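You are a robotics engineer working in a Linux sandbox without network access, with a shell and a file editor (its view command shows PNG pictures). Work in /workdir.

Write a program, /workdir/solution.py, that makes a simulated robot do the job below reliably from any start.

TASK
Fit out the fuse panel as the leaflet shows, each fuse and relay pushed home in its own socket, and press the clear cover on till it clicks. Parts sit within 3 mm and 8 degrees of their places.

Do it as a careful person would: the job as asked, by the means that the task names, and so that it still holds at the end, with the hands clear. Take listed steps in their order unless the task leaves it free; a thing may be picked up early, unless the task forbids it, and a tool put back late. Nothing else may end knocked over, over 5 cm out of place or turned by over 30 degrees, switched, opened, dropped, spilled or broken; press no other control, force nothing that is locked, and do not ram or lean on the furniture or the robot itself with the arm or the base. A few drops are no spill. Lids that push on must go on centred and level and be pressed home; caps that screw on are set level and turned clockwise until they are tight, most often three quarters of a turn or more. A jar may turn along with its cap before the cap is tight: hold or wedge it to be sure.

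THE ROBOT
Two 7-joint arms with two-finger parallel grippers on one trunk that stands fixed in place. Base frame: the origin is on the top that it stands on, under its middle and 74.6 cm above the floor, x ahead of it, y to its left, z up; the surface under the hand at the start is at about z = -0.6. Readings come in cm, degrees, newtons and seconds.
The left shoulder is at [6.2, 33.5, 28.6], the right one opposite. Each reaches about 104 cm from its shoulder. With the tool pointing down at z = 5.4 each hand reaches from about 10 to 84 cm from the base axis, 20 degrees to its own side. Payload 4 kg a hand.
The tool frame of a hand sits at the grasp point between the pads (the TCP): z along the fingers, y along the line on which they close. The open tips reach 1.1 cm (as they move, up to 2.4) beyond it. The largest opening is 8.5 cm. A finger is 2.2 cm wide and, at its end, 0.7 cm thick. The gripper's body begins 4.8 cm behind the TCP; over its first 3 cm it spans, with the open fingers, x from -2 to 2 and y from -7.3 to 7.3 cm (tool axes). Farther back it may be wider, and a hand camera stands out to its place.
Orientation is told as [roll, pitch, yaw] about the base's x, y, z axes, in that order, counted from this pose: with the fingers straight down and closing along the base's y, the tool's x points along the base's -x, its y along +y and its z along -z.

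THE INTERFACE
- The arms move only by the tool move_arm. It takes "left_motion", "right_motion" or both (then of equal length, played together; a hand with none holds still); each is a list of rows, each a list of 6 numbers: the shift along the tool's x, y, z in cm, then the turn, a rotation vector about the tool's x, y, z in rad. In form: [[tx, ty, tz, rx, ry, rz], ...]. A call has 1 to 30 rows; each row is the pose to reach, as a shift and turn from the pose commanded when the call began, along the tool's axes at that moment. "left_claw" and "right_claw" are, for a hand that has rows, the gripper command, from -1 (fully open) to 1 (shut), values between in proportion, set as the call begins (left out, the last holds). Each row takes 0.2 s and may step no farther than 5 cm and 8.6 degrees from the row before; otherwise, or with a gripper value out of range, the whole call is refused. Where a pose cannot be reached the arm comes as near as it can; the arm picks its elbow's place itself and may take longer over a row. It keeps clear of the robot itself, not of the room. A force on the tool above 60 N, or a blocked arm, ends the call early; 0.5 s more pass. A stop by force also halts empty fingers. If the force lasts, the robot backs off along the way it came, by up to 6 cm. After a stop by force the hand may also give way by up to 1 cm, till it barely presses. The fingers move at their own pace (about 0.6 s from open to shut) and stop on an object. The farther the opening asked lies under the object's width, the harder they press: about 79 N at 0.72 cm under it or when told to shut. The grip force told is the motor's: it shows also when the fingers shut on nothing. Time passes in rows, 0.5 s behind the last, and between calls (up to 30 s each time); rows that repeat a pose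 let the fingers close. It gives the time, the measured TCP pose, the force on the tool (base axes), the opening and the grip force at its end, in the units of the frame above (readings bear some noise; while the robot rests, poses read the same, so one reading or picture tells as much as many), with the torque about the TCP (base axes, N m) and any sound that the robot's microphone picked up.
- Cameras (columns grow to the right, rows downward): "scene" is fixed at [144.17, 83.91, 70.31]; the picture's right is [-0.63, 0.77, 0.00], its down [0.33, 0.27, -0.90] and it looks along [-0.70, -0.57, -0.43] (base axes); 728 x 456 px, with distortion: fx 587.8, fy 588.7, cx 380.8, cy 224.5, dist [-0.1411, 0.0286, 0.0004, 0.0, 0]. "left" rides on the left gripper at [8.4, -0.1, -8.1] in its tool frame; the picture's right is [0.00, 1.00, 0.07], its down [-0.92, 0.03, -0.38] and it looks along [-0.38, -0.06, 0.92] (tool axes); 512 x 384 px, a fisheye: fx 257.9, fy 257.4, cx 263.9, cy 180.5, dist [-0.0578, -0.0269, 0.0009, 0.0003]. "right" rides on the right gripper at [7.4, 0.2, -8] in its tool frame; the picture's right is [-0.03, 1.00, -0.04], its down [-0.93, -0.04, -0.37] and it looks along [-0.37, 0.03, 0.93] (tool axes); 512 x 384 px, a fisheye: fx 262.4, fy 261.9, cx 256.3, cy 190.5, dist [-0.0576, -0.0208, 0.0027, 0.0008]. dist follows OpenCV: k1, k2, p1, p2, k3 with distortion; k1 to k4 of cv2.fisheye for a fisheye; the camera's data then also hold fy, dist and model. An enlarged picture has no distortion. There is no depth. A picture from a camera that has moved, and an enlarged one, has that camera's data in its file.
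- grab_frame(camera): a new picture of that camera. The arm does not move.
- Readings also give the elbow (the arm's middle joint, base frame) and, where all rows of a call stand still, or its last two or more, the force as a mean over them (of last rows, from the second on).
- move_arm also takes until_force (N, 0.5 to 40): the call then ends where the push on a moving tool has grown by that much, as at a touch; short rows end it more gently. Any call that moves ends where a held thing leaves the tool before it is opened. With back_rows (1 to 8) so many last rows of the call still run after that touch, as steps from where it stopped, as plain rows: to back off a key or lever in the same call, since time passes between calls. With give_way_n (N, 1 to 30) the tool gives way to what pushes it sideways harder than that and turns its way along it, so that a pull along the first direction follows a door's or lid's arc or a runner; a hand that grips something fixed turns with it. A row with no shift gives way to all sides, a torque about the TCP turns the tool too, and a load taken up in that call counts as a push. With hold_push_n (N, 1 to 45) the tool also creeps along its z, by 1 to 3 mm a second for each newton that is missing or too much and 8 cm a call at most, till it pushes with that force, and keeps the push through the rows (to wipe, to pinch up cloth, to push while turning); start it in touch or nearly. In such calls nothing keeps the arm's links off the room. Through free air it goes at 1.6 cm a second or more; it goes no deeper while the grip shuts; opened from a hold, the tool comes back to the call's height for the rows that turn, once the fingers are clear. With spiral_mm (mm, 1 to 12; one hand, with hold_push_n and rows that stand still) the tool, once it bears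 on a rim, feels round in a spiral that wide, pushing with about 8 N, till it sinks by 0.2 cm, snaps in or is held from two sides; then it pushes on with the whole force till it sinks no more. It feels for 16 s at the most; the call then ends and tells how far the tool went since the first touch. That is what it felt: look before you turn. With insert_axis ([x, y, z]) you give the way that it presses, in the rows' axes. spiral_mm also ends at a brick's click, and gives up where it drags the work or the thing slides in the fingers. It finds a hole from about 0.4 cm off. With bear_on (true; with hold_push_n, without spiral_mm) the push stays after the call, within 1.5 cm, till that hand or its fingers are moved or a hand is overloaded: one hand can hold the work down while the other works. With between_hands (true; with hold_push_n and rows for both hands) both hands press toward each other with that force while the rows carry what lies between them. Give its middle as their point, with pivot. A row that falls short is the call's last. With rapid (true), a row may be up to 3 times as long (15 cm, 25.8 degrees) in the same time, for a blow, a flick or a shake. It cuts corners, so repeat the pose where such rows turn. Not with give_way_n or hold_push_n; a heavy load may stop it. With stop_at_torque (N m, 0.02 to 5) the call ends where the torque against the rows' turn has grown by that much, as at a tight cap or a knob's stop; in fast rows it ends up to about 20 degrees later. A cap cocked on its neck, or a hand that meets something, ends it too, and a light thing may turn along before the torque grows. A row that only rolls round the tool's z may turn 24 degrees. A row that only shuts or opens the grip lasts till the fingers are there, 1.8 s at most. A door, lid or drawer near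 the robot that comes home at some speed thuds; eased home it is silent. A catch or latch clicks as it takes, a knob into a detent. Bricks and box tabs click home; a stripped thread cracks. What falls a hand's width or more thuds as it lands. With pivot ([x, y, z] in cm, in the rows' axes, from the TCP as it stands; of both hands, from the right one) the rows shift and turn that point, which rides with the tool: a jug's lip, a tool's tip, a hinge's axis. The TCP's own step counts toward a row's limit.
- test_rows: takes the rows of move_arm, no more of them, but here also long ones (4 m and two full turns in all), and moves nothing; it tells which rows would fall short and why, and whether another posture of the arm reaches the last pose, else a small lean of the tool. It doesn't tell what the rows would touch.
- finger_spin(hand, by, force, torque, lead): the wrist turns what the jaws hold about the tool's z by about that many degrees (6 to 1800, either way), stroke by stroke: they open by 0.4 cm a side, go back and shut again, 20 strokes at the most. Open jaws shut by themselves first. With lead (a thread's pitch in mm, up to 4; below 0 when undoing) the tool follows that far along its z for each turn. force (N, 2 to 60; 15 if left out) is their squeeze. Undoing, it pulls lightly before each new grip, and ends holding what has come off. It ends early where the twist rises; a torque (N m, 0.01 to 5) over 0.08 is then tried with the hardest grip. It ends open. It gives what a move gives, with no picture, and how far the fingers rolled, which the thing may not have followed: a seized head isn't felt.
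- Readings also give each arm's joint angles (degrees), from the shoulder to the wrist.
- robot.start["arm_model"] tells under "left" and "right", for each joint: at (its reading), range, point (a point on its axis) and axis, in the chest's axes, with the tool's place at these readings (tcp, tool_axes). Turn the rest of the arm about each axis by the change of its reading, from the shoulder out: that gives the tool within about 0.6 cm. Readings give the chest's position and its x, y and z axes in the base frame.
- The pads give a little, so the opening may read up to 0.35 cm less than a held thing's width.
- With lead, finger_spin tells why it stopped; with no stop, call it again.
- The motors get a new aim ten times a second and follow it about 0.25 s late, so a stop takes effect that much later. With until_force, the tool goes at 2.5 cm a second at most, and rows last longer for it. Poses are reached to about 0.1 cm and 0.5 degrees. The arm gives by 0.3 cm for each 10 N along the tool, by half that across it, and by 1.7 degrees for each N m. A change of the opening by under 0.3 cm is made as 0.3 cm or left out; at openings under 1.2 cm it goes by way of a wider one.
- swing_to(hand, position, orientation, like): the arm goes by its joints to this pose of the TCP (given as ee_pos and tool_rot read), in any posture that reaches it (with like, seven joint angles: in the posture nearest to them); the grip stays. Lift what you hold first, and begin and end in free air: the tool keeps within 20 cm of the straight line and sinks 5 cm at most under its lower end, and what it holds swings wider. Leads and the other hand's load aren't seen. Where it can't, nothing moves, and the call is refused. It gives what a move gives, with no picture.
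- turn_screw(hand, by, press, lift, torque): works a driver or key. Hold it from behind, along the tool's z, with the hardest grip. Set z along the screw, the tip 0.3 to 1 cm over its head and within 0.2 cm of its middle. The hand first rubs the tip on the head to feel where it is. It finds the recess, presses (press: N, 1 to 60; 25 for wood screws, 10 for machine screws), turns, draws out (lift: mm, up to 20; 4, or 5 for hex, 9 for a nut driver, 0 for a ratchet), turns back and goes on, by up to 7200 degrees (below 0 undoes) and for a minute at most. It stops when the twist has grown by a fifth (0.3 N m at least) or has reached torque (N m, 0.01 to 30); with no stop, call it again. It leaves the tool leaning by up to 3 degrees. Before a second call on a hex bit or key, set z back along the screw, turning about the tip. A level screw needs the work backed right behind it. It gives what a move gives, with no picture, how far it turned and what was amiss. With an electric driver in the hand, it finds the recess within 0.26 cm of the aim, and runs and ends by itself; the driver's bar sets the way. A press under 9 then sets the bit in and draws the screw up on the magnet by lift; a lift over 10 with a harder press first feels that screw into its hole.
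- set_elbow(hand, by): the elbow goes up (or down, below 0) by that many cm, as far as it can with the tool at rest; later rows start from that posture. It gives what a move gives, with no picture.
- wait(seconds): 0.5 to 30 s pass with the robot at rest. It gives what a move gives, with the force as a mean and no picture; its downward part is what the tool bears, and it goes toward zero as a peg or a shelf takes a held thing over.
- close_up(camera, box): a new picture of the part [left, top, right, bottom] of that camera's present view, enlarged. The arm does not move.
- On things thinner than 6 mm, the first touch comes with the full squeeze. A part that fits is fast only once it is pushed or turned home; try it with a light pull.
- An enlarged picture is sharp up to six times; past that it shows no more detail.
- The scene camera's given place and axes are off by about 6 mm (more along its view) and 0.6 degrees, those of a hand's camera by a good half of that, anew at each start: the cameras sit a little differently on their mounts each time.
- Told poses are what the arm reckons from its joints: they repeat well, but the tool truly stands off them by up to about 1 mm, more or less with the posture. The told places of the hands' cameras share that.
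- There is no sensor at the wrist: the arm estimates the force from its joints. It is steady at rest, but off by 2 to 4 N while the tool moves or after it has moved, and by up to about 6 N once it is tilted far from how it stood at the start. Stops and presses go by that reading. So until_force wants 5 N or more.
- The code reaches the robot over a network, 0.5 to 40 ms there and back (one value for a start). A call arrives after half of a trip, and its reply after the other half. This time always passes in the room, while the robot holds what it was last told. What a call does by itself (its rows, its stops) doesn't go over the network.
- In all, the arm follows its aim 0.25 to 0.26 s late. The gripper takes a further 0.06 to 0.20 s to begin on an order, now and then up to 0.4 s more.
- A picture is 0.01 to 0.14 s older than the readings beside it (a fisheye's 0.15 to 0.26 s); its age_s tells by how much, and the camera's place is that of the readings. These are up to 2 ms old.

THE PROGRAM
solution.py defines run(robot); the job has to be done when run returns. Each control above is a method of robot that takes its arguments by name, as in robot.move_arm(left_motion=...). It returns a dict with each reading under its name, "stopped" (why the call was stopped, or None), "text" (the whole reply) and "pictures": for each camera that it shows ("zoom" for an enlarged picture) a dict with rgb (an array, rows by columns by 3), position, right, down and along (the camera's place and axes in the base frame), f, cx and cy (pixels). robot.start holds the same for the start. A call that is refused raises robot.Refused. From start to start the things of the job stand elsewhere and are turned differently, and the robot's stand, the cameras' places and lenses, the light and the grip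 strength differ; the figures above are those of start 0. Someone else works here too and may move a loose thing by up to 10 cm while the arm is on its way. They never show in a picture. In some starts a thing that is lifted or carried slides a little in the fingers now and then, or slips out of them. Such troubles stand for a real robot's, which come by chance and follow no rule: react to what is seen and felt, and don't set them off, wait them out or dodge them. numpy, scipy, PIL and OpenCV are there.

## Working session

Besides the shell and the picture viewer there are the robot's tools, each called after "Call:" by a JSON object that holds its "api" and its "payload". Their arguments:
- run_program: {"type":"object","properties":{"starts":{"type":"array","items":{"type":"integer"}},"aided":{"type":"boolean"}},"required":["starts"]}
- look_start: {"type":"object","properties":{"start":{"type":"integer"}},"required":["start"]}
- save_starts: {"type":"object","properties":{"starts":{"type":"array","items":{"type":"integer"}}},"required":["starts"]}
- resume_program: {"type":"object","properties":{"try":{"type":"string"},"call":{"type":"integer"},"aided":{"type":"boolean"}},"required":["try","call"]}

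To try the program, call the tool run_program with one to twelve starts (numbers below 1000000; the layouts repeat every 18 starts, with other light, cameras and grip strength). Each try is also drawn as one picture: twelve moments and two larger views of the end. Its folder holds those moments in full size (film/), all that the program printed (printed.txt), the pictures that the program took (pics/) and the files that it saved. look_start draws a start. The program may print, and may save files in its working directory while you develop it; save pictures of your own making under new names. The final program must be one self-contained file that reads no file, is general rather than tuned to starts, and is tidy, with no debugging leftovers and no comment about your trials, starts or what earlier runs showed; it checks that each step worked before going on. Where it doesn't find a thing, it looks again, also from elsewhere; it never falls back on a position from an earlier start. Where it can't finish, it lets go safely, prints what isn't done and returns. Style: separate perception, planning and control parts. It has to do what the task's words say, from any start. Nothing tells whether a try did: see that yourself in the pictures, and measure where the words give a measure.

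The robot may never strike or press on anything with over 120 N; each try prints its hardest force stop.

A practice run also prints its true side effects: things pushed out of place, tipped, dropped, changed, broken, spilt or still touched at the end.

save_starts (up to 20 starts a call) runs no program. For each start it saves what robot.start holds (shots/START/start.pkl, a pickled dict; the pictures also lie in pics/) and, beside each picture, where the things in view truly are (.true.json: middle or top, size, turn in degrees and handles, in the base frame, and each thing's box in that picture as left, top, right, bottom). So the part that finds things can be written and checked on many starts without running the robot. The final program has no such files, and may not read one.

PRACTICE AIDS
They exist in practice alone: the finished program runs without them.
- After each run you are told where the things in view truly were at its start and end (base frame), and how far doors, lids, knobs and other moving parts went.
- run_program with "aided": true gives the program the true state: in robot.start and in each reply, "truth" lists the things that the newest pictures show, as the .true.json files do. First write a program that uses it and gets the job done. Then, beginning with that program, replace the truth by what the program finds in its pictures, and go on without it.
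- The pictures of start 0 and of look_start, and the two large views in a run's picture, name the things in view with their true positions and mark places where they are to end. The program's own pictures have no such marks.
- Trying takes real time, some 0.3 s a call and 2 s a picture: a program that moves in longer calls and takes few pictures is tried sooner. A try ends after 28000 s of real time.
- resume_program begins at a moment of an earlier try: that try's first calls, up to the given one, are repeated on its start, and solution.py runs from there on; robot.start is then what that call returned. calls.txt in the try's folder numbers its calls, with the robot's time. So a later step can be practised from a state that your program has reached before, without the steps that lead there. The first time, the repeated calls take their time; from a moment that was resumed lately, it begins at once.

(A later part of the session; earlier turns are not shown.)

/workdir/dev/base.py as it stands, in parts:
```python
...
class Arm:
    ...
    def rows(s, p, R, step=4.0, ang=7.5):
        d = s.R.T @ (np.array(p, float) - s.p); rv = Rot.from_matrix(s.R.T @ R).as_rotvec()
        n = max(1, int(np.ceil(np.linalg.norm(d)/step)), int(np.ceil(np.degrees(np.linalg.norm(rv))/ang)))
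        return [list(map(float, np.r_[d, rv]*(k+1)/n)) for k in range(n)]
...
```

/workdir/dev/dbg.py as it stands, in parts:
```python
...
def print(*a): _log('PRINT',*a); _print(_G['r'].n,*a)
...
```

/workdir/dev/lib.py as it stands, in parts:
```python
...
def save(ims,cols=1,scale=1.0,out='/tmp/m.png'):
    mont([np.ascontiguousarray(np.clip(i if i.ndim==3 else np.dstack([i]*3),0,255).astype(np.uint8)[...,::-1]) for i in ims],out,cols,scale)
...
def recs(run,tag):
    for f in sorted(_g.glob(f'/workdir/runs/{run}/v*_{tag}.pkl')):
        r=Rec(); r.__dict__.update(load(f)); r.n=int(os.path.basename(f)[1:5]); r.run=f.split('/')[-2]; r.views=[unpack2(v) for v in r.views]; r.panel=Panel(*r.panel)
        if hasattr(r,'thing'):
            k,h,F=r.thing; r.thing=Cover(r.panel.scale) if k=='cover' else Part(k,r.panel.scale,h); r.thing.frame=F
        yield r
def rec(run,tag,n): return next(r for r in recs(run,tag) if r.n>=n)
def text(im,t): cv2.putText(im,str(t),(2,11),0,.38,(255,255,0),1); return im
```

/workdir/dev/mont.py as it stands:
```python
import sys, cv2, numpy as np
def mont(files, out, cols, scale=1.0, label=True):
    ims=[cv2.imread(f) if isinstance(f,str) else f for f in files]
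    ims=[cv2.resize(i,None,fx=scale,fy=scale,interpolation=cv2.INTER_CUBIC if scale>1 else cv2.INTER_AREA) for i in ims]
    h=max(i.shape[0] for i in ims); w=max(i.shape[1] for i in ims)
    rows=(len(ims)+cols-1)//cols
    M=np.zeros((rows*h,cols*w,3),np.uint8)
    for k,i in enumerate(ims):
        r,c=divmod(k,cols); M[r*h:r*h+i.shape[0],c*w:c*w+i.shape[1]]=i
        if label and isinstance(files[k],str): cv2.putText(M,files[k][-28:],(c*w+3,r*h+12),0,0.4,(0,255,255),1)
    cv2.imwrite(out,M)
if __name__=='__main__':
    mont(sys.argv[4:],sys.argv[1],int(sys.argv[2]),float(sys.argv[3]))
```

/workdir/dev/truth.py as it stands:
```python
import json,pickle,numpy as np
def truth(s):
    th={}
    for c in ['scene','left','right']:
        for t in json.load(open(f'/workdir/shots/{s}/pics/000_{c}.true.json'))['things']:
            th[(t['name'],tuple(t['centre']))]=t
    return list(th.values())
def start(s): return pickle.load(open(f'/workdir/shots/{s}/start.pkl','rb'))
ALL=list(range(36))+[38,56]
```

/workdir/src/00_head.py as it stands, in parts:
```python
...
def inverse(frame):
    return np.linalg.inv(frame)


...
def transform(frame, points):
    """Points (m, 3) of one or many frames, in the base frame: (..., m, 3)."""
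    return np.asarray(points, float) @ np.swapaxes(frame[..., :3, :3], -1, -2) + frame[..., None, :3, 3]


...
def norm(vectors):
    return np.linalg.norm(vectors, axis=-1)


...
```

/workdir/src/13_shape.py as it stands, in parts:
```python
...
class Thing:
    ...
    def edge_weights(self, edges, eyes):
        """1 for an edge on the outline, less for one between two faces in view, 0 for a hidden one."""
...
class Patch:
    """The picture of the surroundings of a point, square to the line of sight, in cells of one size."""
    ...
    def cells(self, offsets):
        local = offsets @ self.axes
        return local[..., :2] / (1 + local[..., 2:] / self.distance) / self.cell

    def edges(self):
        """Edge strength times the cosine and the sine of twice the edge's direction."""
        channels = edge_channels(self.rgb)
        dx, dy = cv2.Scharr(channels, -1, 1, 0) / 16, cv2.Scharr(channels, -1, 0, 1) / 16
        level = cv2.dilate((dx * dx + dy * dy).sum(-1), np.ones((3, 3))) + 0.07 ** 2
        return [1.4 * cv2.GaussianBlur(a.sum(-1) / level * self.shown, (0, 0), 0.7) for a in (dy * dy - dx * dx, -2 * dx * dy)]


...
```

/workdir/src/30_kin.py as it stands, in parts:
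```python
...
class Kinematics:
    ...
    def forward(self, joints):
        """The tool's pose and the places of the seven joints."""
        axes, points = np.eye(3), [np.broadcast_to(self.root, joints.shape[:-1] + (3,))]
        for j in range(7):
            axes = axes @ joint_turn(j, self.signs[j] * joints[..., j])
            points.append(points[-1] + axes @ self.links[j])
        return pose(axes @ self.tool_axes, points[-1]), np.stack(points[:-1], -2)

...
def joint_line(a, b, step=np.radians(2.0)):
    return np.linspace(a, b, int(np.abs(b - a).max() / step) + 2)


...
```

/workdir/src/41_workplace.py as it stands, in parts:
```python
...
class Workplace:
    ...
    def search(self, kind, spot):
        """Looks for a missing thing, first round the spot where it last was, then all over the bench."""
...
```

```bash
cd /workdir && cat src/11_panel.py src/12_colour.py src/15_bench.py; cat dev/lib.py
```

```text
# ======================================================================================
# Perception: the panel, which is also the target that the hand cameras are calibrated on
# ======================================================================================

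# The kit's drawing sizes. The panel's frame is at the middle of its top, y towards the relays.
PANEL_HALF = (9.7, 6.9)
PANEL_HEIGHT = 3.41
LEDGE_DEPTH = 0.6
SOCKETS = np.array([(x, y, 0.0) for y in (-4.6, -0.3) for x in np.linspace(-7.5, 7.5, 6)]
                   + [(x, 4.5, 0.0) for x in np.linspace(-6.9, 6.9, 4)])
PAD_HALVES = np.array([(0.665, 1.615)] * 12 + [(1.42, 1.615)] * 4)
FIRST_LETTERS = {       # where each label begins, and its first letter in squares of 0.08 cm
    "20 A": (-0.48, "+###+. #####+ +++### ..+##+ .+##++ +##+.. ####++ #####+ ......"),
    "30 A": (-0.48, "+###+. #####+ +++### ..###+ ..###+ +++### #####+ +###+. ......"),
    "40 A": (-0.48, "..+#+. .+###+ .####+ +####+ ###### ###### +++##+ ...++. ......"),
    "50 A": (-0.48, "+###+. ###++. ###+.+ #####+ +++### ++.### #####+ +###+. ......"),
    "60 A": (-0.48, ".###+. #####+ ##++++ #####+ ###### ##+### #####+ +###+. ......"),
    "pump": (-1.12, "+##++. #####+ ##.+## ##+### ####++ ##.... #+.... +..... ......"),
    "fan": (-0.88, "+####+ ###+++ ##+... ###+++ #####+ ##+... ##.... ++.... ......"),
    "horn": (-1.12, "+...++ #+..## ##.+## ###### ##++## #+..## #+..## +..... ......"),
}
RELAYS = ("pump", "fan", "horn")
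FUSES = ("20 A", "30 A", "40 A", "50 A", "60 A")


class Panel:
    def __init__(self, position, yaw, scale):
        self.yaw, self.scale = yaw, scale
        self.frame = pose(rotation(yaw * Z), position)
        self.centre = self.frame[:3, 3]
        self.bench = self.centre[2] - PANEL_HEIGHT * scale

    def place(self, points):
        """Points of the drawing, in the base frame."""
        return np.asarray(points, float) * self.scale @ self.frame[:3, :3].T + self.centre

    def socket(self, index):
        """The frame of a socket; the index after the last one is the cover's place."""
        if index == len(SOCKETS):
            return self.frame @ pose(turn(Z, 90))
        return pose(self.frame[:3, :3], self.place(SOCKETS[index]))

    def boxes(self):
        """The block with the sockets, its ledge, base plate, bolts and cable."""
        blocks = [((0, 0), PANEL_HALF, 0), ((0, 0), (10.1, 7.3), -LEDGE_DEPTH), ((0, 0), (12.15, 8.0), -2.62)]
        blocks += [(bolt, (0.55, 0.55), -2.05) for bolt in grid((-11.25, 11.25), (-7.05, 7.05))]
        cable = self.place([(-6, 7, -1.6), (-6, 9, -1.7), (-2, 10.8, -2.7), (4.6, 10.8, -2.75)])
        return [Box.between(self.frame, np.r_[np.subtract(middle, half), -PANEL_HEIGHT] * self.scale,
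                            np.r_[np.add(middle, half), top] * self.scale) for middle, half, top in blocks
                ] + [Box.rod(a, b, 0.65 * self.scale) for a, b in zip(cable, cable[1:])]


def panel_drawing(step):
    """The panel's top from above: dark, with light pads and a label in front of each."""
    xs, ys = np.meshgrid(*[np.arange(-13, 13.001, step)] * 2)
    image = np.zeros(xs.shape, np.float32)
    for (x, y, _), (half_x, half_y) in zip(SOCKETS, PAD_HALVES):
        image[(abs(xs - x) < half_x) & (abs(ys - y) < half_y)] = 1.0
        image[(abs(xs - x) < 0.75 * half_x) & (abs(ys - y + 2.02) < 0.32)] = 0.9
    top = (abs(xs) < PANEL_HALF[0]) & (abs(ys) < PANEL_HALF[1])
    return image, top.astype(np.float32)


def match_panel(view, centre, reach, cell, yaws_deg, scales):
    """The best match of the drawing within a reach of the centre: its score and the panel."""
    steps = np.arange(-reach - 13, reach + 13, cell)
    points = sheet(pose(position=centre), steps, steps)
    blur = 0.4 * cell * view.focal[0] / norm(view.position - centre)
    image, shown = view.sample(np.sqrt(cv2.GaussianBlur(view.grey(), (0, 0), blur)), points)
    image[~shown] = np.median(image)
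    drawing, top = panel_drawing(0.1)
    drawing = cv2.GaussianBlur(drawing, (0, 0), 5 * cell)
    half = int(13 / cell)
    best = (-1.0, None)
    for yaw, scale in itertools.product(yaws_deg, scales):
        warp = cv2.getRotationMatrix2D((130, 130), -float(yaw), 0.1 * scale / cell)
        warp[:, 2] += half - 130
        wanted, mask = (cv2.warpAffine(a, warp, (2 * half + 1,) * 2) for a in (drawing, top))
        wanted = (wanted - (wanted * mask).sum() / mask.sum()) * mask
        product, total, squares = (cv2.matchTemplate(a, b, cv2.TM_CCORR)
                                   for a, b in ((image, wanted), (image, mask), (image ** 2, mask)))
        spread = np.maximum(squares - total ** 2 / mask.sum(), 0.3 * mask.sum())
        _, score, _, (column, row) = cv2.minMaxLoc(product / np.sqrt(spread * (wanted ** 2).sum()))
        if score > best[0]:
            best = (score, Panel(points[row + half, column + half], np.radians(yaw), scale))
    return best


def search_panel(view, centre=(50.0, 0.0, 2.7), reach=50):
    """Looks for the panel anywhere in a view; the place is only as good as the guessed height."""
    _, rough = match_panel(view, np.array(centre), reach, 0.4, range(0, 360, 5), (0.9, 0.97, 1.04))
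    yaws = np.degrees(rough.yaw) + np.add.outer([0, 180], np.arange(-4, 4.1, 1.0)).ravel()
    return match_panel(view, rough.centre, 3, 0.15, yaws, rough.scale * np.linspace(0.94, 1.06, 9))


def peak(profiles, offsets):
    """The offset at which each profile is highest, between samples, and its height."""
    index = np.clip(profiles.argmax(-1), 1, len(offsets) - 2)
    before, at, after = (np.take_along_axis(profiles, index[..., None] + k, -1)[..., 0] for k in (-1, 0, 1))
    between = np.clip(0.5 * (before - after) / np.minimum(before - 2 * at + after, -1e-6), -1, 1)
    return offsets[index] + between * (offsets[1] - offsets[0]), at


def pad_pixels(view, panel):
    """The sockets whose pads the view shows whole, and the pixels of their middles."""
    grey, offsets = view.grey(), np.arange(-0.24, 0.241, 0.01)
    indices, pixels = [], []
    for index, (middle, (half_x, half_y)) in enumerate(zip(SOCKETS, PAD_HALVES)):
        sides = ((X, Y, half_x, half_y), (-X, Y, half_x, half_y), (Y, X, half_y, half_x), (-Y, X, half_y, half_x))
        points = [middle + out * (far + offsets[:, None, None]) + along * np.linspace(0.2 - wide, wide - 0.2, 20)[:, None]
                  for out, along, far, wide in sides]
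        values, shown = view.sample(grey, panel.place(points))
        pad_grey = np.median(values[:2, :8])
        profiles = np.minimum(values, pad_grey).mean(2) / max(pad_grey, 1.0)
        edges, strengths = peak(-ndimage.gaussian_filter1d(profiles, 2, order=1), offsets)
        true_size = max(abs(edges[0] + edges[1]), abs(edges[2] + edges[3])) < 0.12
        if shown.all() and true_size and strengths.min() > 0.008:
            indices.append(index)
            shift = (X * (edges[0] - edges[1]) + Y * (edges[2] - edges[3])) / 2
            pixels.append(view.project(panel.place(middle + shift)))
    return np.array(indices, int), np.reshape(pixels, (-1, 2))


def sight_panel(view, panel):
    """Finds the pads in a view that is not calibrated yet: (view, indices, pixels) or None."""
    score, seen = match_panel(view, panel.centre, 4, 0.12, np.degrees(panel.yaw) + np.arange(-2.4, 2.5, 0.8),
                              panel.scale * np.linspace(0.95, 1.05, 9))
    indices, pixels = pad_pixels(view, seen)
    return (view, indices, pixels) if score > 0.5 and len(indices) >= 6 else None


def small_move(values):
    """A pose from a shift in cm and a rotation vector in degrees."""
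    return pose(rotation(np.radians(values[..., 3:])), values[..., :3])


def calibrate(sightings, panel):
    """Fits the panel and each camera's mount to the sightings, given by camera.

    Each picture may be a little off its told pose. Returns the panel and the mounts by camera.
    """
    seen = [(k, *sighting) for k, camera in enumerate(sightings) for sighting in sightings[camera]]
    usual = np.r_[np.ones(6 * len(sightings)), np.tile([0.05] * 3 + [0.04] * 3, len(seen))]

    def unpack(values):
        moves = small_move(values[5:].reshape(-1, 6))
        return Panel(values[:3], values[3], values[4]), moves[:len(sightings)], moves[len(sightings):]

    def errors(values):
        fitted, mounts, offsets = unpack(values)
        out = [values[5:] / usual]
        for (k, view, indices, pixels), offset in zip(seen, offsets):
            miss = view.project(fitted.place(SOCKETS[indices]), view.told @ offset @ mounts[k]) - pixels
            out.append(miss.ravel() / 0.15)
        return np.concatenate(out)

    first = np.r_[panel.centre, panel.yaw, panel.scale, 0 * usual]
    rough = least_squares(errors, first, max_nfev=8)
    fitted, mounts, _ = unpack(least_squares(errors, rough.x, loss="soft_l1", f_scale=2, max_nfev=10).x)
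    return fitted, dict(zip(sightings, mounts))


def label_match(view, panel, index, kind):
    """How well the label in front of a socket matches a kind of part."""
    left, letter = FIRST_LETTERS[kind]
    letter = np.array([[".+#".index(c) for c in row] for row in letter.split()], np.float32)
    letter = cv2.resize(letter, None, fx=4, fy=4)
    points = sheet(pose(position=SOCKETS[index]), left + np.arange(-0.11, 0.6, 0.02), np.arange(-1.57, -2.52, -0.02))
    return cv2.matchTemplate(view.sample(view.grey(), panel.place(points))[0], letter, cv2.TM_CCOEFF_NORMED).max()


def label_views(views, panel, index):
    corners = panel.place(SOCKETS[index] + grid([-1.4, 1.4], [-2.6, -1.5], [0]))
    return [view for view in views if view.shows(view.project(corners)).all()]


def read_labels(views, panel):
    """The kind of part that each socket's label asks for."""
    labels = []
    for index, socket in enumerate(SOCKETS):
        showing = label_views(views, panel, index)
        if not showing:
            raise Trouble("a socket's label is hidden")
        labels.append(max(RELAYS if socket[1] > 0 else FUSES,
                          key=lambda kind: sum(label_match(view, panel, index, kind) for view in showing)))
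    return labels
# ======================================================================================
# Perception: colours
# ======================================================================================

HUES_DEG = {"20 A": -86, "30 A": -142, "40 A": -64, "50 A": -2, "60 A": 147}


def ramp(values, low, high):
    return np.clip((values - low) / (high - low), 0, 1)


def tones(rgb):
    """Logarithms of red over green, blue over green, and the brightness."""
    logs = np.log(np.asarray(rgb, np.float32) + 10)
    return np.stack([logs[..., 0] - logs[..., 1], logs[..., 2] - logs[..., 1], logs.max(-1)], -1)


def hue_gap(a_deg, b_deg):
    return np.abs((a_deg - b_deg + 180) % 360 - 180)


class Palette:
    """How one camera shows white and the bench, measured on the pads and beside the panel."""

    def __init__(self, views, panel):
        def measure(points):
            samples = [view.sample(view.rgb, panel.place(points)) for view in views]
            return np.median(tones(np.vstack([rgb[shown] for rgb, shown in samples])), 0)[:2]

        self.white = measure(SOCKETS) + np.float32([0.03, -0.04])
        self.bench = measure(grid(range(-14, 15), (-14, -12, -10, 13, 15), [-PANEL_HEIGHT])) - self.white

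    def bench_brightness(self, view):
        tone = tones(view.rgb[::6, ::6]).reshape(-1, 3)
        bench = norm(tone[:, :2] - self.white - self.bench) < 0.4 * norm(self.bench)
        return np.percentile(tone[bench if bench.mean() > 0.03 else slice(None), 2], 60)


class Colours:
    """What the pixels of a view, or of a patch of it, look like."""

    def __init__(self, view, rgb):
        palette, tone = view.camera.palette, tones(rgb)
        self.chroma = tone[..., :2] - palette.white
        self.light = tone[..., 2] - palette.bench_brightness(view)
        self.strength = norm(self.chroma)
        self.hue = np.degrees(np.arctan2(self.chroma[..., 1], self.chroma[..., 0]))
        bench_strength = norm(palette.bench)
        self.washed_out = (rgb[..., 0] > 244) & (rgb[..., 2] < 228)
        self.vivid = np.where(self.washed_out, ramp(self.strength, 0.12, 0.22),
                              ramp(self.strength - bench_strength, 0.1, 0.3) * ramp(self.light, -0.9, -0.5))
        neutral = np.maximum(ramp(self.strength, 0.85 * bench_strength, 0.45 * bench_strength), rgb.min(-1) > 235)
        self.pale = neutral * ramp(self.light, -0.25, 0.05)
        self.dark = ramp(self.light, -0.3, -0.55) * ramp(self.strength, 0.45, 0.3)
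        self.wood = (hue_gap(self.hue, -55) < 35) & (self.strength > 0.13) & (self.light > -0.45)
        along = self.chroma @ unit(palette.bench)
        across = np.sqrt(np.maximum(self.strength ** 2 - along ** 2, 0))
        self.bench = ((along > 0.6 * bench_strength) & (along < bench_strength + 0.2) & (across < 0.1)
                      & (np.abs(self.light + 0.1) < 0.45))

    def mean_hue(self, mask):
        return np.degrees(np.arctan2(*self.chroma[mask].mean(0)[::-1]))

    def body(self, part):
        if part.is_fuse:
            return self.vivid * ramp(hue_gap(self.hue, part.hue) - 30 * self.washed_out, 24, 12)
        return self.pale if part.kind in ("pump", "horn") else self.dark
# ======================================================================================
# Perception: what else stands on the bench
# ======================================================================================

RACK_HEIGHT = 1.65


def share_of_views(views, masks, points):
    """For each point, the share of the views that show it in which it lies in their mask."""
    values, shown = zip(*(view.sample(np.float32(mask), points) for view, mask in zip(views, masks)))
    return np.sum(np.multiply(values, shown), 0) / np.maximum(np.sum(shown, 0), 1)


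def footprints(boxes, points, margin):
    """Which points of a level sheet have one of the boxes near them or up to 4 cm above."""
    balls = np.concatenate([points, np.full(points.shape[:-1] + (1,), margin)], -1)
    return np.any([gaps(boxes, balls + [0, 0, lift, 0]) < 0 for lift in (0, 2, 4)], 0)


def find_racks(views, panel, solids):
    """Boxes for the low wooden racks."""
    cell = 0.25
    height = RACK_HEIGHT * panel.scale
    xs, ys = np.arange(-55, 55, cell), np.arange(-35, 35, cell)
    level = pose(panel.frame[:3, :3], [*panel.centre[:2], panel.bench])
    points = sheet(level, xs, ys, height)
    wood = share_of_views(views, [Colours(view, view.rgb).wood for view in views], points) > 0.6
    wood[wood] = ~footprints(solids, points[wood], 0.9)
    wood = ndimage.binary_opening(ndimage.binary_closing(wood, np.ones((4, 4))), np.ones((4, 4)))
    racks = []
    for outline in cv2.findContours(np.uint8(wood), cv2.RETR_EXTERNAL, cv2.CHAIN_APPROX_SIMPLE)[0]:
        middle, size, yaw_deg = cv2.minAreaRect(np.float32(outline * cell + [xs[0], ys[0]]))
        if 30 < np.prod(size) < 400 and cv2.contourArea(outline) * cell ** 2 > 0.7 * np.prod(size):
            racks.append(Box(level @ pose(turn(Z, yaw_deg), [*middle, 0]), [*np.add(size, cell) / 2, height]))
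    return racks


class Relief:
    """Stands in for all that has no model: where the bench is not seen, something solid is assumed.

    It is taken to rise steeply from its rim; a large pale thing is a leaflet that leans back from its foot.
    """
    CELL, HIGHEST = 0.6, 24.0

    def __init__(self, views, panel, solids):
        xs, ys, zs = (np.arange(low, high, self.CELL) for low, high in ((-75, 75), (-60, 60), (0, 34)))
        level = pose(panel.frame[:3, :3], [*panel.centre[:2], panel.bench])
        self.to_cells = inverse(level @ pose(self.CELL * np.eye(3), [xs[0], ys[0], 0]))
        points = sheet(level, xs, ys)
        colours = [Colours(view, cv2.GaussianBlur(view.rgb, (0, 0), 1.5)) for view in views]
        taken = share_of_views(views, [c.bench for c in colours], points) < 0.15
        taken = ~ndimage.binary_opening(~taken, np.ones((3, 3)))
        taken[taken] = ~footprints(solids, points[taken], 2.0)
        taken = ndimage.binary_opening(taken, np.ones((2, 2)))
        depths = ndimage.distance_transform_edt(taken)
        leaflets = taken & (share_of_views(views, [c.pale for c in colours], points) > 0.5)
        leaflets = ndimage.binary_opening(ndimage.binary_closing(leaflets, np.ones((12, 12))) & taken, np.ones((12, 12)))
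        behind = ndimage.maximum_filter1d(leaflets, 51, axis=0, origin=25).cumsum(0)
        behind *= np.diff(behind, axis=0, prepend=0)
        depths = np.maximum(depths, ndimage.maximum_filter1d(behind, 7, axis=1))
        self.heights = np.where(depths > 0, np.minimum(1.0 + 1.8 * self.CELL * depths, self.HIGHEST), -1)
        self.field = np.float32(ndimage.distance_transform_edt(zs > self.heights.T[..., None]) - 0.5) * self.CELL

    def distance(self, points):
        cells = transform(self.to_cells, np.reshape(points, (-1, 3)))
        return ndimage.map_coordinates(self.field, cells.T, order=1, mode="nearest").reshape(np.shape(points)[:-1])


def robot_stand(shoulders):
    """Boxes for the arms' columns and feet, and for the mast between them."""
    boxes = [Box.rod((0, 0, 0), (0, 0, 6), 6.5), Box.between(np.eye(4), (-13, -3, 8), (6, 3, 11)), Box.rod((0, 0, 10), (-16, 0, 70), 2.5)]
    for shoulder in shoulders:
        foot = shoulder * [1, 1, 0]
        boxes += [Box.rod(foot, shoulder, 5.2), Box(pose(position=foot - Z), [5.5, 5.5, 1.6])]
    return boxes
import glob as _g, sys, pickle, json, time, os
sys.path.insert(0,'/workdir/dev')
for _f in sorted(_g.glob('/workdir/src/*.py')): exec(compile(open(_f).read(),_f,'exec'))
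from truth import truth, start, ALL
from mont import mont
np.set_printoptions(precision=3,suppress=True,linewidth=200)
def load(f): return pickle.load(open(f,'rb'))
def save(ims,cols=1,scale=1.0,out='/tmp/m.png'):
    mont([np.ascontiguousarray(np.clip(i if i.ndim==3 else np.dstack([i]*3),0,255).astype(np.uint8)[...,::-1]) for i in ims],out,cols,scale)
if os.path.exists('/tmp/m.png'): os.remove('/tmp/m.png')
def unpack(d):
    v=View.__new__(View); v.__dict__.update(d); v.rgb=cv2.imdecode(d['rgb'],1); return v
def data(s):
    D=load(sorted(_g.glob(f'/workdir/runs/*_start{s}/data.pkl'))[-1]); D['views']=[(t,c,unpack(v),a) for t,c,v,a in D['views']]; return D
SETS=[18,1,20,3,4,5,6,7,8,27,10,15,16]
def caldata(s):
    D=data(s); p,m=load(f'/workdir/dev/cal_{s}.pkl'); p=Panel(*p); C={c:Camera() for c in m}
    for t,c,v,a in D['views']: v.camera=C[c]; C[c].mount=m[c]; v.arms=a; v.tag=t
    for c in C: C[c].palette=Palette([x[2] for x in D['views'] if x[0]=='cal' and x[1]==c],p)
    return p,[x[2] for x in D['views']]
KIND=dict(twenty='20 A',thirty='30 A',forty='40 A',fifty='50 A',sixty='60 A',pump='pump',fan='fan',horn='horn')
def kind_of(t): return KIND[t['name'].split()[0]]
def draw(v,shape,F,c=None,r=3.5,n=160):
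    c=F[:3,3] if c is None else c
    P=Patch(v,c,n//2,r/(n//2)); im=P.rgb.copy(); w=shape.edge_weights(shape.edges,transform(inverse(F),[v.position]))
    for u in P.cells(transform(F,shape.edges[w>0,0])-c)+n//2: cv2.circle(im,(int(u[0]+.5),int(u[1]+.5)),0,(255,0,255),1)
    return im
def versus(shape,F,t):
    c=transform(F,[[0,0,-shape.stroke/2]])[0]; tilt=np.degrees(np.arccos(np.clip(F[2,2],-1,1)))
    return c-t['centre'],tilt-t['tilt']
def unpack2(d):
    v=View.__new__(View); v.__dict__.update(d); v.rgb=cv2.imdecode(d['rgb'],1); v.camera=Camera(); v.camera.mount=d['camera'][0]
    v.camera.palette=Palette.__new__(Palette); v.camera.palette.__dict__.update(d['camera'][1]); return v
class Rec: pass
def recs(run,tag):
    for f in sorted(_g.glob(f'/workdir/runs/{run}/v*_{tag}.pkl')):
        r=Rec(); r.__dict__.update(load(f)); r.n=int(os.path.basename(f)[1:5]); r.run=f.split('/')[-2]; r.views=[unpack2(v) for v in r.views]; r.panel=Panel(*r.panel)
        if hasattr(r,'thing'):
            k,h,F=r.thing; r.thing=Cover(r.panel.scale) if k=='cover' else Part(k,r.panel.scale,h); r.thing.frame=F
        yield r
def rec(run,tag,n): return next(r for r in recs(run,tag) if r.n>=n)
def text(im,t): cv2.putText(im,str(t),(2,11),0,.38,(255,255,0),1); return im
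```

```bash
cd /workdir && grep -h REFUSED runs/014_start*/log.txt | sort | uniq -c; cat > dev/t29.py <<'E'
exec(open('/workdir/dev/lib.py').read())
import re
for s in (0,1):
    K=Kinematics(start(s),'left'); prev=None; rows=[]
    for l in open(f'/workdir/runs/014_start{s}/log.txt'):
        m=re.match(r'(\d+) t=(\S+) (\w+) left .* op (\S+) (\S+) q\[(.*?)\]',l)
        if m:
            q=np.radians(eval(m[6])); hold=float(m[5])>30
            if m[3]=='swing_to' and prev is not None:
                line=joint_line(prev,q); T=K.forward(line)[0]; tilt=np.degrees(np.arccos(-T[:,2,2].clip(-1,1)))
                up0=T[0,2,:3]; dev=np.degrees(np.arccos((T[:,2,:3]@up0).clip(-1,1)))
                rows.append((int(m[1]),hold,prev[5]*q[5]<0,np.degrees(abs(q-prev).max()),tilt[0],tilt.max(),tilt[-1],dev.max(),dev[-1],T[0,2,3],T[:,2,3].min(),T[-1,2,3],float(m[2])-t0))
            prev=q; t0=float(m[2])
    R=np.array(rows,float)
    print(s,'n',len(R),'hold',R[:,1].sum(),'flip&free',((R[:,1]==0)&(R[:,2]==1)).sum(),'flip&hold',((R[:,1]==1)&(R[:,2]==1)).sum())
    print(R[(R[:,1]==1)&((R[:,2]==1)|(R[:,3]>100))].round(0)[:14])
E
python dev/t29.py
```

```text
     85 REFUSED swing_to it found no way there; nothing moved
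0 n 762 hold 137.0 flip&free 47 flip&hold 7
[[ 128.    1.    1.   43.   54.   54.   40.   79.   79.   17.   12.   14.    4.]
 [ 302.    1.    1.   44.   46.   46.   39.   49.   49.   15.   14.   15.    3.]
 [1638.    1.    1.  106.   50.   64.   64.  112.  112.   11.   10.   38.    7.]
 [1640.    1.    1.   85.   64.   64.   50.  113.  113.   38.    9.   11.    7.]
 [2258.    1.    1.   55.   26.   75.   75.   58.   58.   17.   17.   46.    4.]
 [2536.    1.    0.  134.   56.   56.   35.   90.   90.   11.   11.   15.   10.]
 [2646.    1.    0.  143.   55.   55.   36.   90.   90.   11.   11.   15.   11.]
 [2904.    1.    1.   77.   45.   45.   30.   49.   49.   11.   11.   16.    5.]
 [3047.    1.    0.  129.   55.   55.   35.   90.   90.   11.   11.   15.   10.]
 [3359.    1.    1.   70.   45.   56.   56.   84.   84.   11.   11.   31.    5.]]
1 n 383 hold 88.0 flip&free 30 flip&hold 3
[[ 675.    1.    0.  157.   55.   55.   35.   90.   90.   11.   11.   14.   10.]
 [ 753.    1.    1.   75.   27.   40.   40.   12.   12.   11.    9.   11.    5.]
 [ 950.    1.    1.   52.   42.   42.   35.   65.   65.   14.   11.   14.    4.]
 [ 998.    1.    0.  151.   55.   55.   36.   91.   90.   10.   10.   14.   10.]
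 [1731.    1.    0.  175.   55.   55.   35.   91.   91.   10.   10.   14.   11.]
 [1811.    1.    1.   75.   61.   61.   35.   91.   91.   20.   12.   14.    6.]]
```

```bash
cd /workdir && cat > dev/t29.py <<'E'
exec(open('/workdir/dev/lib.py').read())
import re
from scipy.spatial.transform import Slerp
def stats(K,a,b):
    line=joint_line(a,b); T=K.forward(line)[0]; tilt=np.degrees(np.arccos(-T[:,2,2].clip(-1,1)))
    dev=np.degrees(np.arccos((T[:,2,:3]@T[0,2,:3]).clip(-1,1)))
    R=Rotation.from_matrix(T[:,:3,:3]); S=Slerp([0,1],R[[0,-1]])(np.linspace(0,1,len(T)))
    return tilt[0],tilt.max(),tilt[-1],dev.max(),dev[-1],np.degrees((R*S.inv()).magnitude().max()),T[0,2,3],T[:,2,3].min(),T[-1,2,3],norm(T[:,:3,3]-np.linspace(T[0,:3,3],T[-1,:3,3],len(T))).max()
K=Kinematics(start(1),'left')
for a,b in (([54,64,1,61,-132,-86,49],[-12,53,0,65,-16,94,-25]),([0,59,1,74,116,-67,-52],[32,27,0,120,62,39,56]),([36,50,3,101,-89,-46,36],[-5,50,0,71,-20,90,-30])):
    print(np.round(stats(K,np.radians(a),np.radians(b))))
for s in (0,1):
    K=Kinematics(start(s),'left'); prev=None; rows=[]
    for l in open(f'/workdir/runs/014_start{s}/log.txt'):
        m=re.match(r'(\d+) t=(\S+) (\w+) left .* op (\S+) (\S+) q\[(.*?)\]',l)
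        if m:
            q=np.radians(eval(m[6])); hold=float(m[5])>30
            if m[3]=='swing_to' and prev is not None:
                like=np.array(eval(re.search(r"'like': (\[.*?\])",l)[1]))
                rows.append((int(m[1]),hold,*stats(K,prev,q),abs(like-np.degrees(q)).max()))
            prev=q
    R=np.array(rows,float)
    for h in (0,1):
        r=R[R[:,1]==h]; print(s,h,'max tilt excess',(r[:,3]-r[:,[2,4]].max(1)).max(),'dev excess',np.sort(r[:,5]-r[:,6])[-4:],'slerp',np.sort(r[:,7])[-4:],'stray',r[:,11].max(),'like',np.sort(r[:,12])[[len(r)//2,-5,-2,-1]])
E
python dev/t29.py
```

```text
[55. 60. 36. 90. 90. 60. 11. 11. 14. 39.]
[55. 55. 36. 91. 91. 30. 11. 11. 15. 15.]
[55. 55. 36. 91. 91. 32. 10.  7. 15. 20.]
0 0 max tilt excess 15.137557641660635 dev excess [23.963 24.209 24.334 24.508] slerp [178.512 178.802 179.007 179.488] stray 15.84205272588371 like [1.27 5.08 6.15 7.  ]
0 1 max tilt excess 1.58872946809948 dev excess [0.621 1.011 1.165 1.197] slerp [ 8.68   8.759  8.862 10.656] stray 15.82569165635215 like [ 1.45  4.    6.96 14.42]
1 0 max tilt excess 14.554190132344893 dev excess [ 8.773 11.434 12.04  15.004] slerp [ 27.375 175.512 177.747 179.057] stray 15.786098871555886 like [1.19 4.26 5.83 6.34]
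1 1 max tilt excess 4.358158742522889 dev excess [0.435 0.736 0.954 3.813] slerp [12.512 18.934 18.965 24.56 ] stray 12.106879360227953 like [ 1.    2.64  4.67 13.42]
```

```bash
cd /workdir && grep -h "left the tool" runs/014_start*/log.txt | cut -c1-60,150-420 | head; grep -h "^## PRINT" runs/014_start0/log.txt | sed 's/^## PRINT //' | sort | uniq -c | sort -rn | head -30; grep -h "^## home" runs/014_start1/log.txt | cut -c9-50 | tr '\n' ';'
```

```text
271 t=485.6 swing_to left {'position': [51.44, 11.18, 12.14] 33.4, -131.0] F[-1.0, 0.0, -2.5] op 0.0 55.4 q[52, 47, 5, 81, 36, 57, -118] ['stopped (left hand): the held thing left the tool; the commanded pose is now the measured one']
## PRINT fan: a swing fell short: stopped (left hand): the h
1757 t=3118.7 swing_to left {'position': [11.35, -8.48, 11.0[0.0, -15.3, 120.1] F[0.6, -0.9, -1.2] op 0.0 58.7 q[65, 40, -23, 93, 9, 64, -30] ['stops so far: 1, the hardest at 63 N', 'stopped (left hand): the held thing left the tool; the commanded pose is now the measured one']
## PRINT 20 A: a swing fell short: stopped (left hand): the 
     37 20 A: a swing was refused: it found no way there; nothing moved
     33 30 A: it did not snap in
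     22 50 A: it did not snap in
     18 fan: it is nowhere to be seen
     12 40 A: it did not snap in
     11 horn: it did not snap in
      9 60 A: it did not snap in
      6 fan: the fingers cannot get at it
      4 Laying it down: it has slipped out of the fingers
      3 40 A: it did not find its socket
      2 Laying it down: a swing was refused: it found no way there; nothing moved
      2 30 A: a swing was refused: it found no way there; nothing moved
      1 sim 6897 cpu 880
      1 pump: it sits awkwardly in the fingers
      1 pump: it lies a little differently
      1 horn: it does not stand in its socket
      1 fan: it does not stand in its socket
      1 fan: it did not find its socket
      1 fan: a swing fell short: stopped (left hand): the held thing left the tool; the commanded pose is now the measured one
      1 Not fitted: fan, fan, horn, 20 A, 20 A, 20 A, 30 A, 30 A, 40 A, 50 A, 60 A, cover
      1 60 A: a swing was refused: it found no way there; nothing moved
      1 50 A: it lies a little differently
      1 20 A: it is no longer where it was seen
      1 20 A: a swing fell short: stopped (left hand): the held thing left the tool; the commanded pose is now the measured one
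pump 2.43 ;pump 0.27 ;fan 0.57 ;fan 0.52 ;fan 0.19 heard: snap;fan 0.48 ;fan 0.11 heard: snap;20 A 0.39 ;20 A 0.13 heard: snap;20 A 0.45 ;20 A 0.12 heard: snap;30 A 0.58 ;30 A 0.12 heard: snap;30 A 0.52 ;30 A 0.52 ;30 A 0.57 ;30 A 0.57 ;30 A 0.61 ;30 A 0.22 heard: snap;30 A 0.07 heard: snap;40 A 0.48 ;40 A 0.09 heard: snap;50 A 0.06 heard: snap;50 A 0.13 heard: snap;60 A 0.05 heard: snap;60 A 0.02 heard: snap;
```

```bash
cd /workdir && grep -h "'hold_push_n': 42" runs/014_start1/log.txt | sed 's/.*-> //' | cut -c1-330 | head -12; grep -h "'hold_push_n': 9" runs/014_start1/log.txt | sed 's/.*-> //' | cut -c1-330 | head -8
```

```text
[45.18, 26.95, 5.7] [0.4, 0.2, 129.9] F[-4.7, -4.5, 8.5] op 2.24 69.7 q[7, 34, -2, 115, 2, 31, 40] ['the left tool went since the first touch: [0.0, 0.0, -0.16]']
[48.41, 29.7, 6.0] [0.3, -0.3, 131.0] F[-6.1, 0.3, 8.7] op 2.2 69.6 q[-11, 38, -22, 108, 23, 38, 24] ['the left tool went since the first touch: [0.02, 0.01, -0.06]']
[48.45, 29.7, 5.95] [0.3, -0.1, 130.9] F[-6.5, -2.6, 8.5] op 2.24 69.8 q[-12, 39, -23, 108, 23, 38, 24] ['the left tool went since the first touch: [0.01, 0.0, -0.08]']
[48.26, 29.77, 5.62] [-1.2, 1.4, 130.4] F[1.5, -0.9, 0.4] op 2.24 70.0 q[-11, 38, -21, 111, 24, 34, 24] ['the left tool went since the first touch: [-0.14, -0.01, -0.41]', 'heard: snap', 'stopped in row 3 (left hand): it sank and bears again, or is held from two sides; the commanded pose is now the measured one']
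[54.91, 35.23, 5.91] [0.1, -0.2, 130.9] F[-5.0, -1.4, 8.9] op 2.24 69.6 q[-4, 42, -1, 96, 2, 42, 51] ['the left tool went since the first touch: [0.0, 0.0, -0.07]']
[54.81, 35.32, 5.54] [-0.1, 1.6, 130.4] F[-1.3, 0.1, 4.2] op 2.24 70.1 q[-5, 41, -2, 98, 1, 40, 52] ['the left tool went since the first touch: [-0.1, 0.07, -0.41]', 'heard: snap', 'stopped in row 3 (left hand): it sank and bears again, or is held from two sides; the commanded pose is now the measured one']
[52.31, 21.95, 5.67] [-0.2, 0.2, 131.6] F[1.6, -1.4, 7.2] op 0.8 69.5 q[13, 40, -1, 100, 1, 40, 34] ['the left tool went since the first touch: [-0.07, -0.01, -0.1]']
[52.41, 21.89, 5.41] [0.5, -0.7, 130.6] F[1.2, -0.5, 0.3] op 0.8 69.7 q[12, 41, -2, 98, 2, 42, 34] ['the left tool went since the first touch: [0.05, -0.05, -0.4]', 'heard: snap', 'stopped in row 3 (left hand): it sank and bears again, or is held from two sides; the commanded pose is now the measured one']
[60.79, 29.18, 5.73] [-0.1, -0.3, -50.4] F[-3.4, -3.8, 9.8] op 0.8 69.9 q[16, 48, 22, 84, -21, 52, -118] ['the left tool went since the first touch: [-0.03, 0.01, -0.1]']
[60.71, 29.09, 5.4] [1.6, -0.9, -49.2] F[1.3, -0.4, 0.2] op 0.8 69.2 q[17, 48, 22, 86, -21, 48, -119] ['the left tool went since the first touch: [-0.15, -0.05, -0.45]', 'heard: snap', 'stopped in row 3 (left hand): it sank and bears again, or is held from two sides; the commanded pose is now the measured one']
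[54.49, 23.76, 5.86] [0.7, -0.2, 129.7] F[-8.1, -2.6, 9.5] op 0.8 69.5 q[-2, 44, -20, 94, 19, 45, 24] ['the left tool went since the first touch: [0.02, 0.0, -0.11]']
[54.39, 23.79, 5.4] [-0.5, 0.5, 130.5] F[0.6, -0.5, 0.7] op 0.8 69.5 q[-2, 44, -20, 96, 20, 43, 22] ['the left tool went since the first touch: [-0.11, -0.01, -0.54]', 'heard: snap', 'stopped in row 3 (left hand): it sank and bears again, or is held from two sides; the commanded pose is now the measured one']
[43.14, 25.38, 5.09] [-2.2, -55.8, 41.6] F[1.8, -0.9, -0.7] op 2.6 69.3 q[40, 56, -19, 134, 94, 72, -10] ['the left tool went since the first touch: [0.02, 0.09, -0.21]', 'stopped in row 3 (left hand): it sank and bears again, or is held from two sides; the commanded pose is now the measured one']
[45.36, 27.19, 5.43] [1.3, -3.9, -139.2] F[1.1, -0.3, 0.9] op 2.6 69.2 q[5, 35, 0, 113, -7, 34, -40] ['the left tool went since the first touch: [-0.22, -0.04, -0.46]', 'stopped in row 3 (left hand): it sank and bears again, or is held from two sides; the commanded pose is now the measured one']
[49.51, 30.61, 5.26] [-0.2, -34.7, -139.2] F[1.2, 1.3, 1.8] op 2.6 69.6 q[-9, 56, 1, 78, -18, 78, -22] ['the left tool went since the first touch: [-0.12, -0.16, -0.45]', 'stopped in row 3 (left hand): it sank and bears again, or is held from two sides; the commanded pose is now the measured one']
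[53.36, 33.83, 5.42] [1.2, -36.1, 40.2] F[-9.1, -2.9, 10.3] op 2.6 69.6 q[28, 41, 13, 124, 96, 23, 27] ['the left tool went since the first touch: [-0.03, -0.01, -0.39]']
[50.86, 20.73, 5.12] [-0.4, -35.8, 40.4] F[0.4, -0.4, 1.0] op 2.68 69.3 q[60, 46, 32, 118, 47, 17, 57] ['the left tool went since the first touch: [-0.04, 0.03, -0.33]', 'stopped in row 3 (left hand): it sank and bears again, or is held from two sides; the commanded pose is now the measured one']
[59.31, 27.93, 5.17] [-0.4, -36.0, 40.6] F[1.4, 1.5, -2.1] op 2.68 69.6 q[45, 48, 33, 111, -138, -12, -106] ['the left tool went since the first touch: [-0.01, 0.03, -0.37]', 'stopped in row 3 (left hand): it sank and bears again, or is held from two sides; the commanded pose is now the measured one']
[55.99, 25.06, 5.23] [-0.2, -38.0, -139.4] F[0.9, -0.5, 0.7] op 2.72 70.0 q[-4, 65, -1, 57, -21, 90, -31] ['the left tool went since the first touch: [-0.11, -0.08, -0.6]', 'stopped in row 3 (left hand): it sank and bears again, or is held from two sides; the commanded pose is now the measured one']
[49.09, 24.45, 5.13] [0.1, -36.8, -139.5] F[1.3, -0.5, 1.2] op 2.72 70.1 q[-4, 56, -1, 79, -21, 77, -26] ['the left tool went since the first touch: [-0.16, -0.05, -0.61]', 'stopped in row 3 (left hand): it sank and bears again, or is held from two sides; the commanded pose is now the measured one']
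```

```bash
cd /workdir && cat dev/e5.py dev/e6.py | cut -c1-220; ls runs; for r in runs/01[0-3]*; do echo $r; grep -i -E "hold|snap" $r/printed.txt | cut -c1-250 | head -8; done
```

```text
def run(robot):
    L = Arm(robot,'left')
    a=np.radians(-5.03); d=np.array([np.cos(a),np.sin(a),0]); e=np.array([-np.sin(a),np.cos(a),0])
    S=np.array([53.733,-1.015,2.65])-d*1.441+e*3.733
    d=-d; R=tilted(174.97,-45); p0=S+d*2.05+[0,0,3.39]
    L.p=S+d*2+[0,0,4.43]; L.R=R
    def tr():
        print([(t['centre'],t['yaw'],t['tilt']) for t in robot.grab_frame(camera='scene')['truth'] if 'sixty' in t['name']][1:])
    def sh(tag):
        r=L.rep; print(tag,r['time'],'dx %.2f dy %.2f depth %.2f'%((L.mp-p0)@d,(L.mp-p0)@e,p0[2]-L.mp[2]),r['left_tool_rot'],r['left_force'],r['left_opening'],(r['stopped'] or '')[:14],[l[:250] for l in r['text'].split('
    ax=[float(v) for v in R.T@[0,0,-1]]
    for off in ((-.15,0),(.2,.1),(0,-.3),(.1,.3)):
        o=d*off[0]+e*off[1]
        L.go(p0+o+[0,0,.2],R,hold=1)
        L.go(L.p,R,hold=2,hold_push_n=9,spiral_mm=4,insert_axis=ax); sh(f'{off}')
        L.p,L.R=L.mp.copy(),L.mR.copy()
        L.go(L.p+[0,0,1.5],hold=1,step=.5); sh('out'); print('  cmd err',(L.mp-L.p).round(2))
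        L.p,L.R=L.mp.copy(),L.mR.copy()
    tr()
    L.go(p0+[0,0,.2],R,hold=1)
    L.go(L.p,R,hold=2,hold_push_n=40,spiral_mm=4,insert_axis=ax); sh('home'); tr()
    L.p,L.R=L.mp.copy(),L.mR.copy()
    L.go(L.p,claw=claw(3.3),hold=2); sh('open'); L.go(L.p+[0,0,6]); tr(); zoom(robot,L,S+[0,0,.6],2.5,'s'); zoom(robot,None,S+[0,0,.6],4,'s')
    Rv=tilted(174.97,0,True); L.go(S+[0,0,9],Rv,claw=1); L.go(S+[0,0,5.5],hold=1); p0=S+[0,0,2.4]
    L.go(S+[0,0,3],step=.2,until_force=6); sh('touch top')
    L.go(L.p-[0,0,2],step=.2,until_force=40); sh('press'); tr()
    L.go(L.p+[0,0,3]); zoom(robot,L,S+[0,0,.6],2.5,'s')
def run(robot):
    L = Arm(robot,'left')
    a=np.radians(-5.03); d=np.array([np.cos(a),np.sin(a),0]); e=np.array([-np.sin(a),np.cos(a),0])
    S=np.array([53.733,-1.015,2.65])-d*1.441+e*3.733
    d=-d; R=tilted(174.97,-45); p0=S+d*2.05+[0,0,3.39]
    L.p=S+d*2+[0,0,4.43]; L.R=R
    def tr():
        print([(t['centre'],t['yaw'],t['tilt']) for t in robot.grab_frame(camera='scene')['truth'] if 'sixty' in t['name']][1:])
    def sh(tag):
        r=L.rep; print(tag,r['time'],'dx %.2f dy %.2f depth %.2f'%((L.mp-p0)@d,(L.mp-p0)@e,p0[2]-L.mp[2]),r['left_force'],r['left_opening'],r['stopped'],[l[:250] for l in r['text'].split('\n') if not l.startswith(('left_
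    L.p,L.R=L.mp.copy(),L.mR.copy(); robot.start['pictures'].update(robot.grab_frame(camera='left')['pictures']); zoom(robot,L,S+[0,0,.6],2.5,'s')
    p0=S+[0,0,3.7]
    zoom(robot,None,np.array([50,-27,12.]),7,'s'); zoom(robot,None,np.array([62,-24,5.]),7,'s')
    L.go(S+[0,0,9],tilted(84.97,0),claw=claw(1.6)); L.go(p0,hold=1); L.go(L.p,claw=1,hold=2); sh('grip')
    out=[]
    for dz in [.15]*9+[-.15]*9+[-.3]*10+[.3]*10+[.15]*9:
        L.go(L.p+[0,0,dz],hold=1); out.append('%.2f:%.0f'%(p0[2]-L.mp[2],L.rep['left_force'][2]))
        if 'sound' in L.rep['text'] or 'click' in L.rep['text']: sh('snd')
    print(' '.join(out)); tr()
    L.go(L.p,hold=2,hold_push_n=40,spiral_mm=3); sh('home'); tr(); print(L.rep['left_tool_rot'])
002_start0
003_start0
004_start0
005_start0
006_start0
007_start0
008_start0
009_start0
011_start0
011_start2
011_start9
012_start5
013_start1
013_start10
013_start15
013_start16
013_start18
013_start20
013_start27
013_start3
013_start4
013_start6
013_start7
013_start8
014_start0
014_start1
runs/011_start0
runs/011_start2
runs/011_start9
runs/012_start5
runs/013_start1
runs/013_start10
runs/013_start15
runs/013_start16
runs/013_start18
runs/013_start20
runs/013_start27
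runs/013_start3
runs/013_start4
runs/013_start6
runs/013_start7
runs/013_start8
```

```bash
cd /workdir && cat dev/t27.py dev/t28.py; ls runs/014_start0/v*_hand.pkl | wc -l;  ls runs/014_start1/v*_hand.pkl | wc -l; python - <<'E'
exec(open('/workdir/dev/lib.py').read())
r=rec('014_start1','hand',0); print(r.truth[0])
E
```

```text
from lib import *
ims=[]
for run in ('014_start1','014_start0'):
  R=[r for r in recs(run,'hand')]
  pick=[r for r in R if not r.thing.is_fuse][:6]+[r for r in R if r.thing.is_fuse][:3]
  for r in pick:
    for F in (r.ref,r.F): 
        P=Patch(r.views[0],r.ref[:3,3],125,.024); im=P.rgb.copy(); w=r.thing.edge_weights(r.thing.edges,transform(inverse(F),[r.views[0].position]))
    for F,c in ((r.ref,(0,255,255)),(r.F,(255,0,0))):
        for u in P.cells(transform(F,r.thing.edges[w>0,0])-r.ref[:3,3])+125: cv2.circle(im,(int(u[0]+.5),int(u[1]+.5)),0,c,1)
    ims.append(text(im,f'{r.n} {difference(r.F,r.ref)[1]:.0f}'))
save(ims,6)
from lib import *
for run in ('014_start0','014_start1'):
  o=[]; prev=None; A=[]
  for r in recs(run,'hand'):
    c=transform(r.ref,[[0,0,-r.thing.stroke/2]])[0]; t=min(r.truth,key=lambda t:norm(c-t['centre'])); loc=transform(inverse(r.tool),[t['centre']])[0]
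    d=(t['centre']-c)@r.tool[:3,:3]; dt=t['tilt']-np.degrees(np.arccos(np.clip(r.ref[2,2],-1,1)))
    first=prev is None or r.n-prev[0]>9
    if first: A.append([*d,dt])
    if first and (norm(d)>.27 or abs(dt)>3): o.append(f'{r.n} {r.thing.kind} lift {d.round(2)} {dt:.0f}')
    if not first and norm(loc-prev[1])>.25: o.append(f'{r.n} {r.thing.kind} carry {(loc-prev[1]).round(2)} {dt:.0f}')
    prev=(r.n,loc)
  print(run,len(A),np.median(A,0),np.median(abs(A-np.median(A,0)),0),*o,sep='\n  ')
k=Kinematics(start(1),'left'); p=rec('014_start1','hand',1).panel
for n,q,i in ((766,[54,64,1,61,-132,-86,49],14),(1044,[0,59,1,74,116,-67,-52],8),(1479,[36,50,3,101,-89,-46,36],7)):
    r=rec('014_start1','hand',n); q=np.radians(q); grip=inverse(r.F)@r.tool; T=both_ways_round(r.thing.seat(p.socket(i),.5))
    _,j,J=next(best_postures(k,place_path(T@grip),np.zeros(2),q,[])); print(r.n,np.degrees(q),'->',np.degrees(J[0]).round())
    st=swing_stages(k,q,J[0])
    for a,b in zip([q]+st,st):
        F,pts=k.forward(joint_line(a,b)); P=F[:,:3,3]; B=carried(F,HAND_BALLS); low=(B[...,2]-B[...,3]).min(1)
        print('   ',np.degrees(b).round(),P[-1].round(1),'stray',norm(P-np.linspace(P[0],P[-1],len(P))).max().round(1),'z',P[[0,-1],2].round(1),P[:,2].min().round(1),'low',low[[0,-1]].round(1),low.min().round(1))
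106
85
{'name': 'fifty amp blade fuse', 'centre': [64.5, 60.5, -0.3], 'size': [0.8, 2.7, 3.2], 'yaw': 138.0, 'tilt': 90, 'foot_top_z': [-0.7, 0.1]}
```

```bash
cd /workdir && cat > dev/t27.py <<'E'
from lib import *
ims=[]
for run in ('014_start1','014_start0'):
  R=[r for r in recs(run,'hand')]
  seen=set()
  for a,b in zip(R,R[1:]):
    if b.n-a.n<9 and b.ref[2,2]>.9 and a.thing.kind not in seen and a.ref[2,3]>8 and a.thing.kind in ('pump','fan','horn','20 A','60 A','40 A')[:6 if run[-1]=='1' else 3]:
      seen.add(a.thing.kind)
      for r in (a,b):
        P=Patch(r.views[0],r.ref[:3,3],125,.026); im=P.rgb.copy(); w=r.thing.edge_weights(r.thing.edges,transform(inverse(r.ref),[r.views[0].position]))
        for u in P.cells(transform(r.ref,r.thing.edges[w>0,0])-r.ref[:3,3])+125: cv2.circle(im,(int(u[0]+.5),int(u[1]+.5)),0,(0,255,255),1)
        ims.append(text(im,f'{r.n} {r.thing.kind}'))
save(ims,6)
E
cd dev && python t27.py
```

```text
(no output)
```

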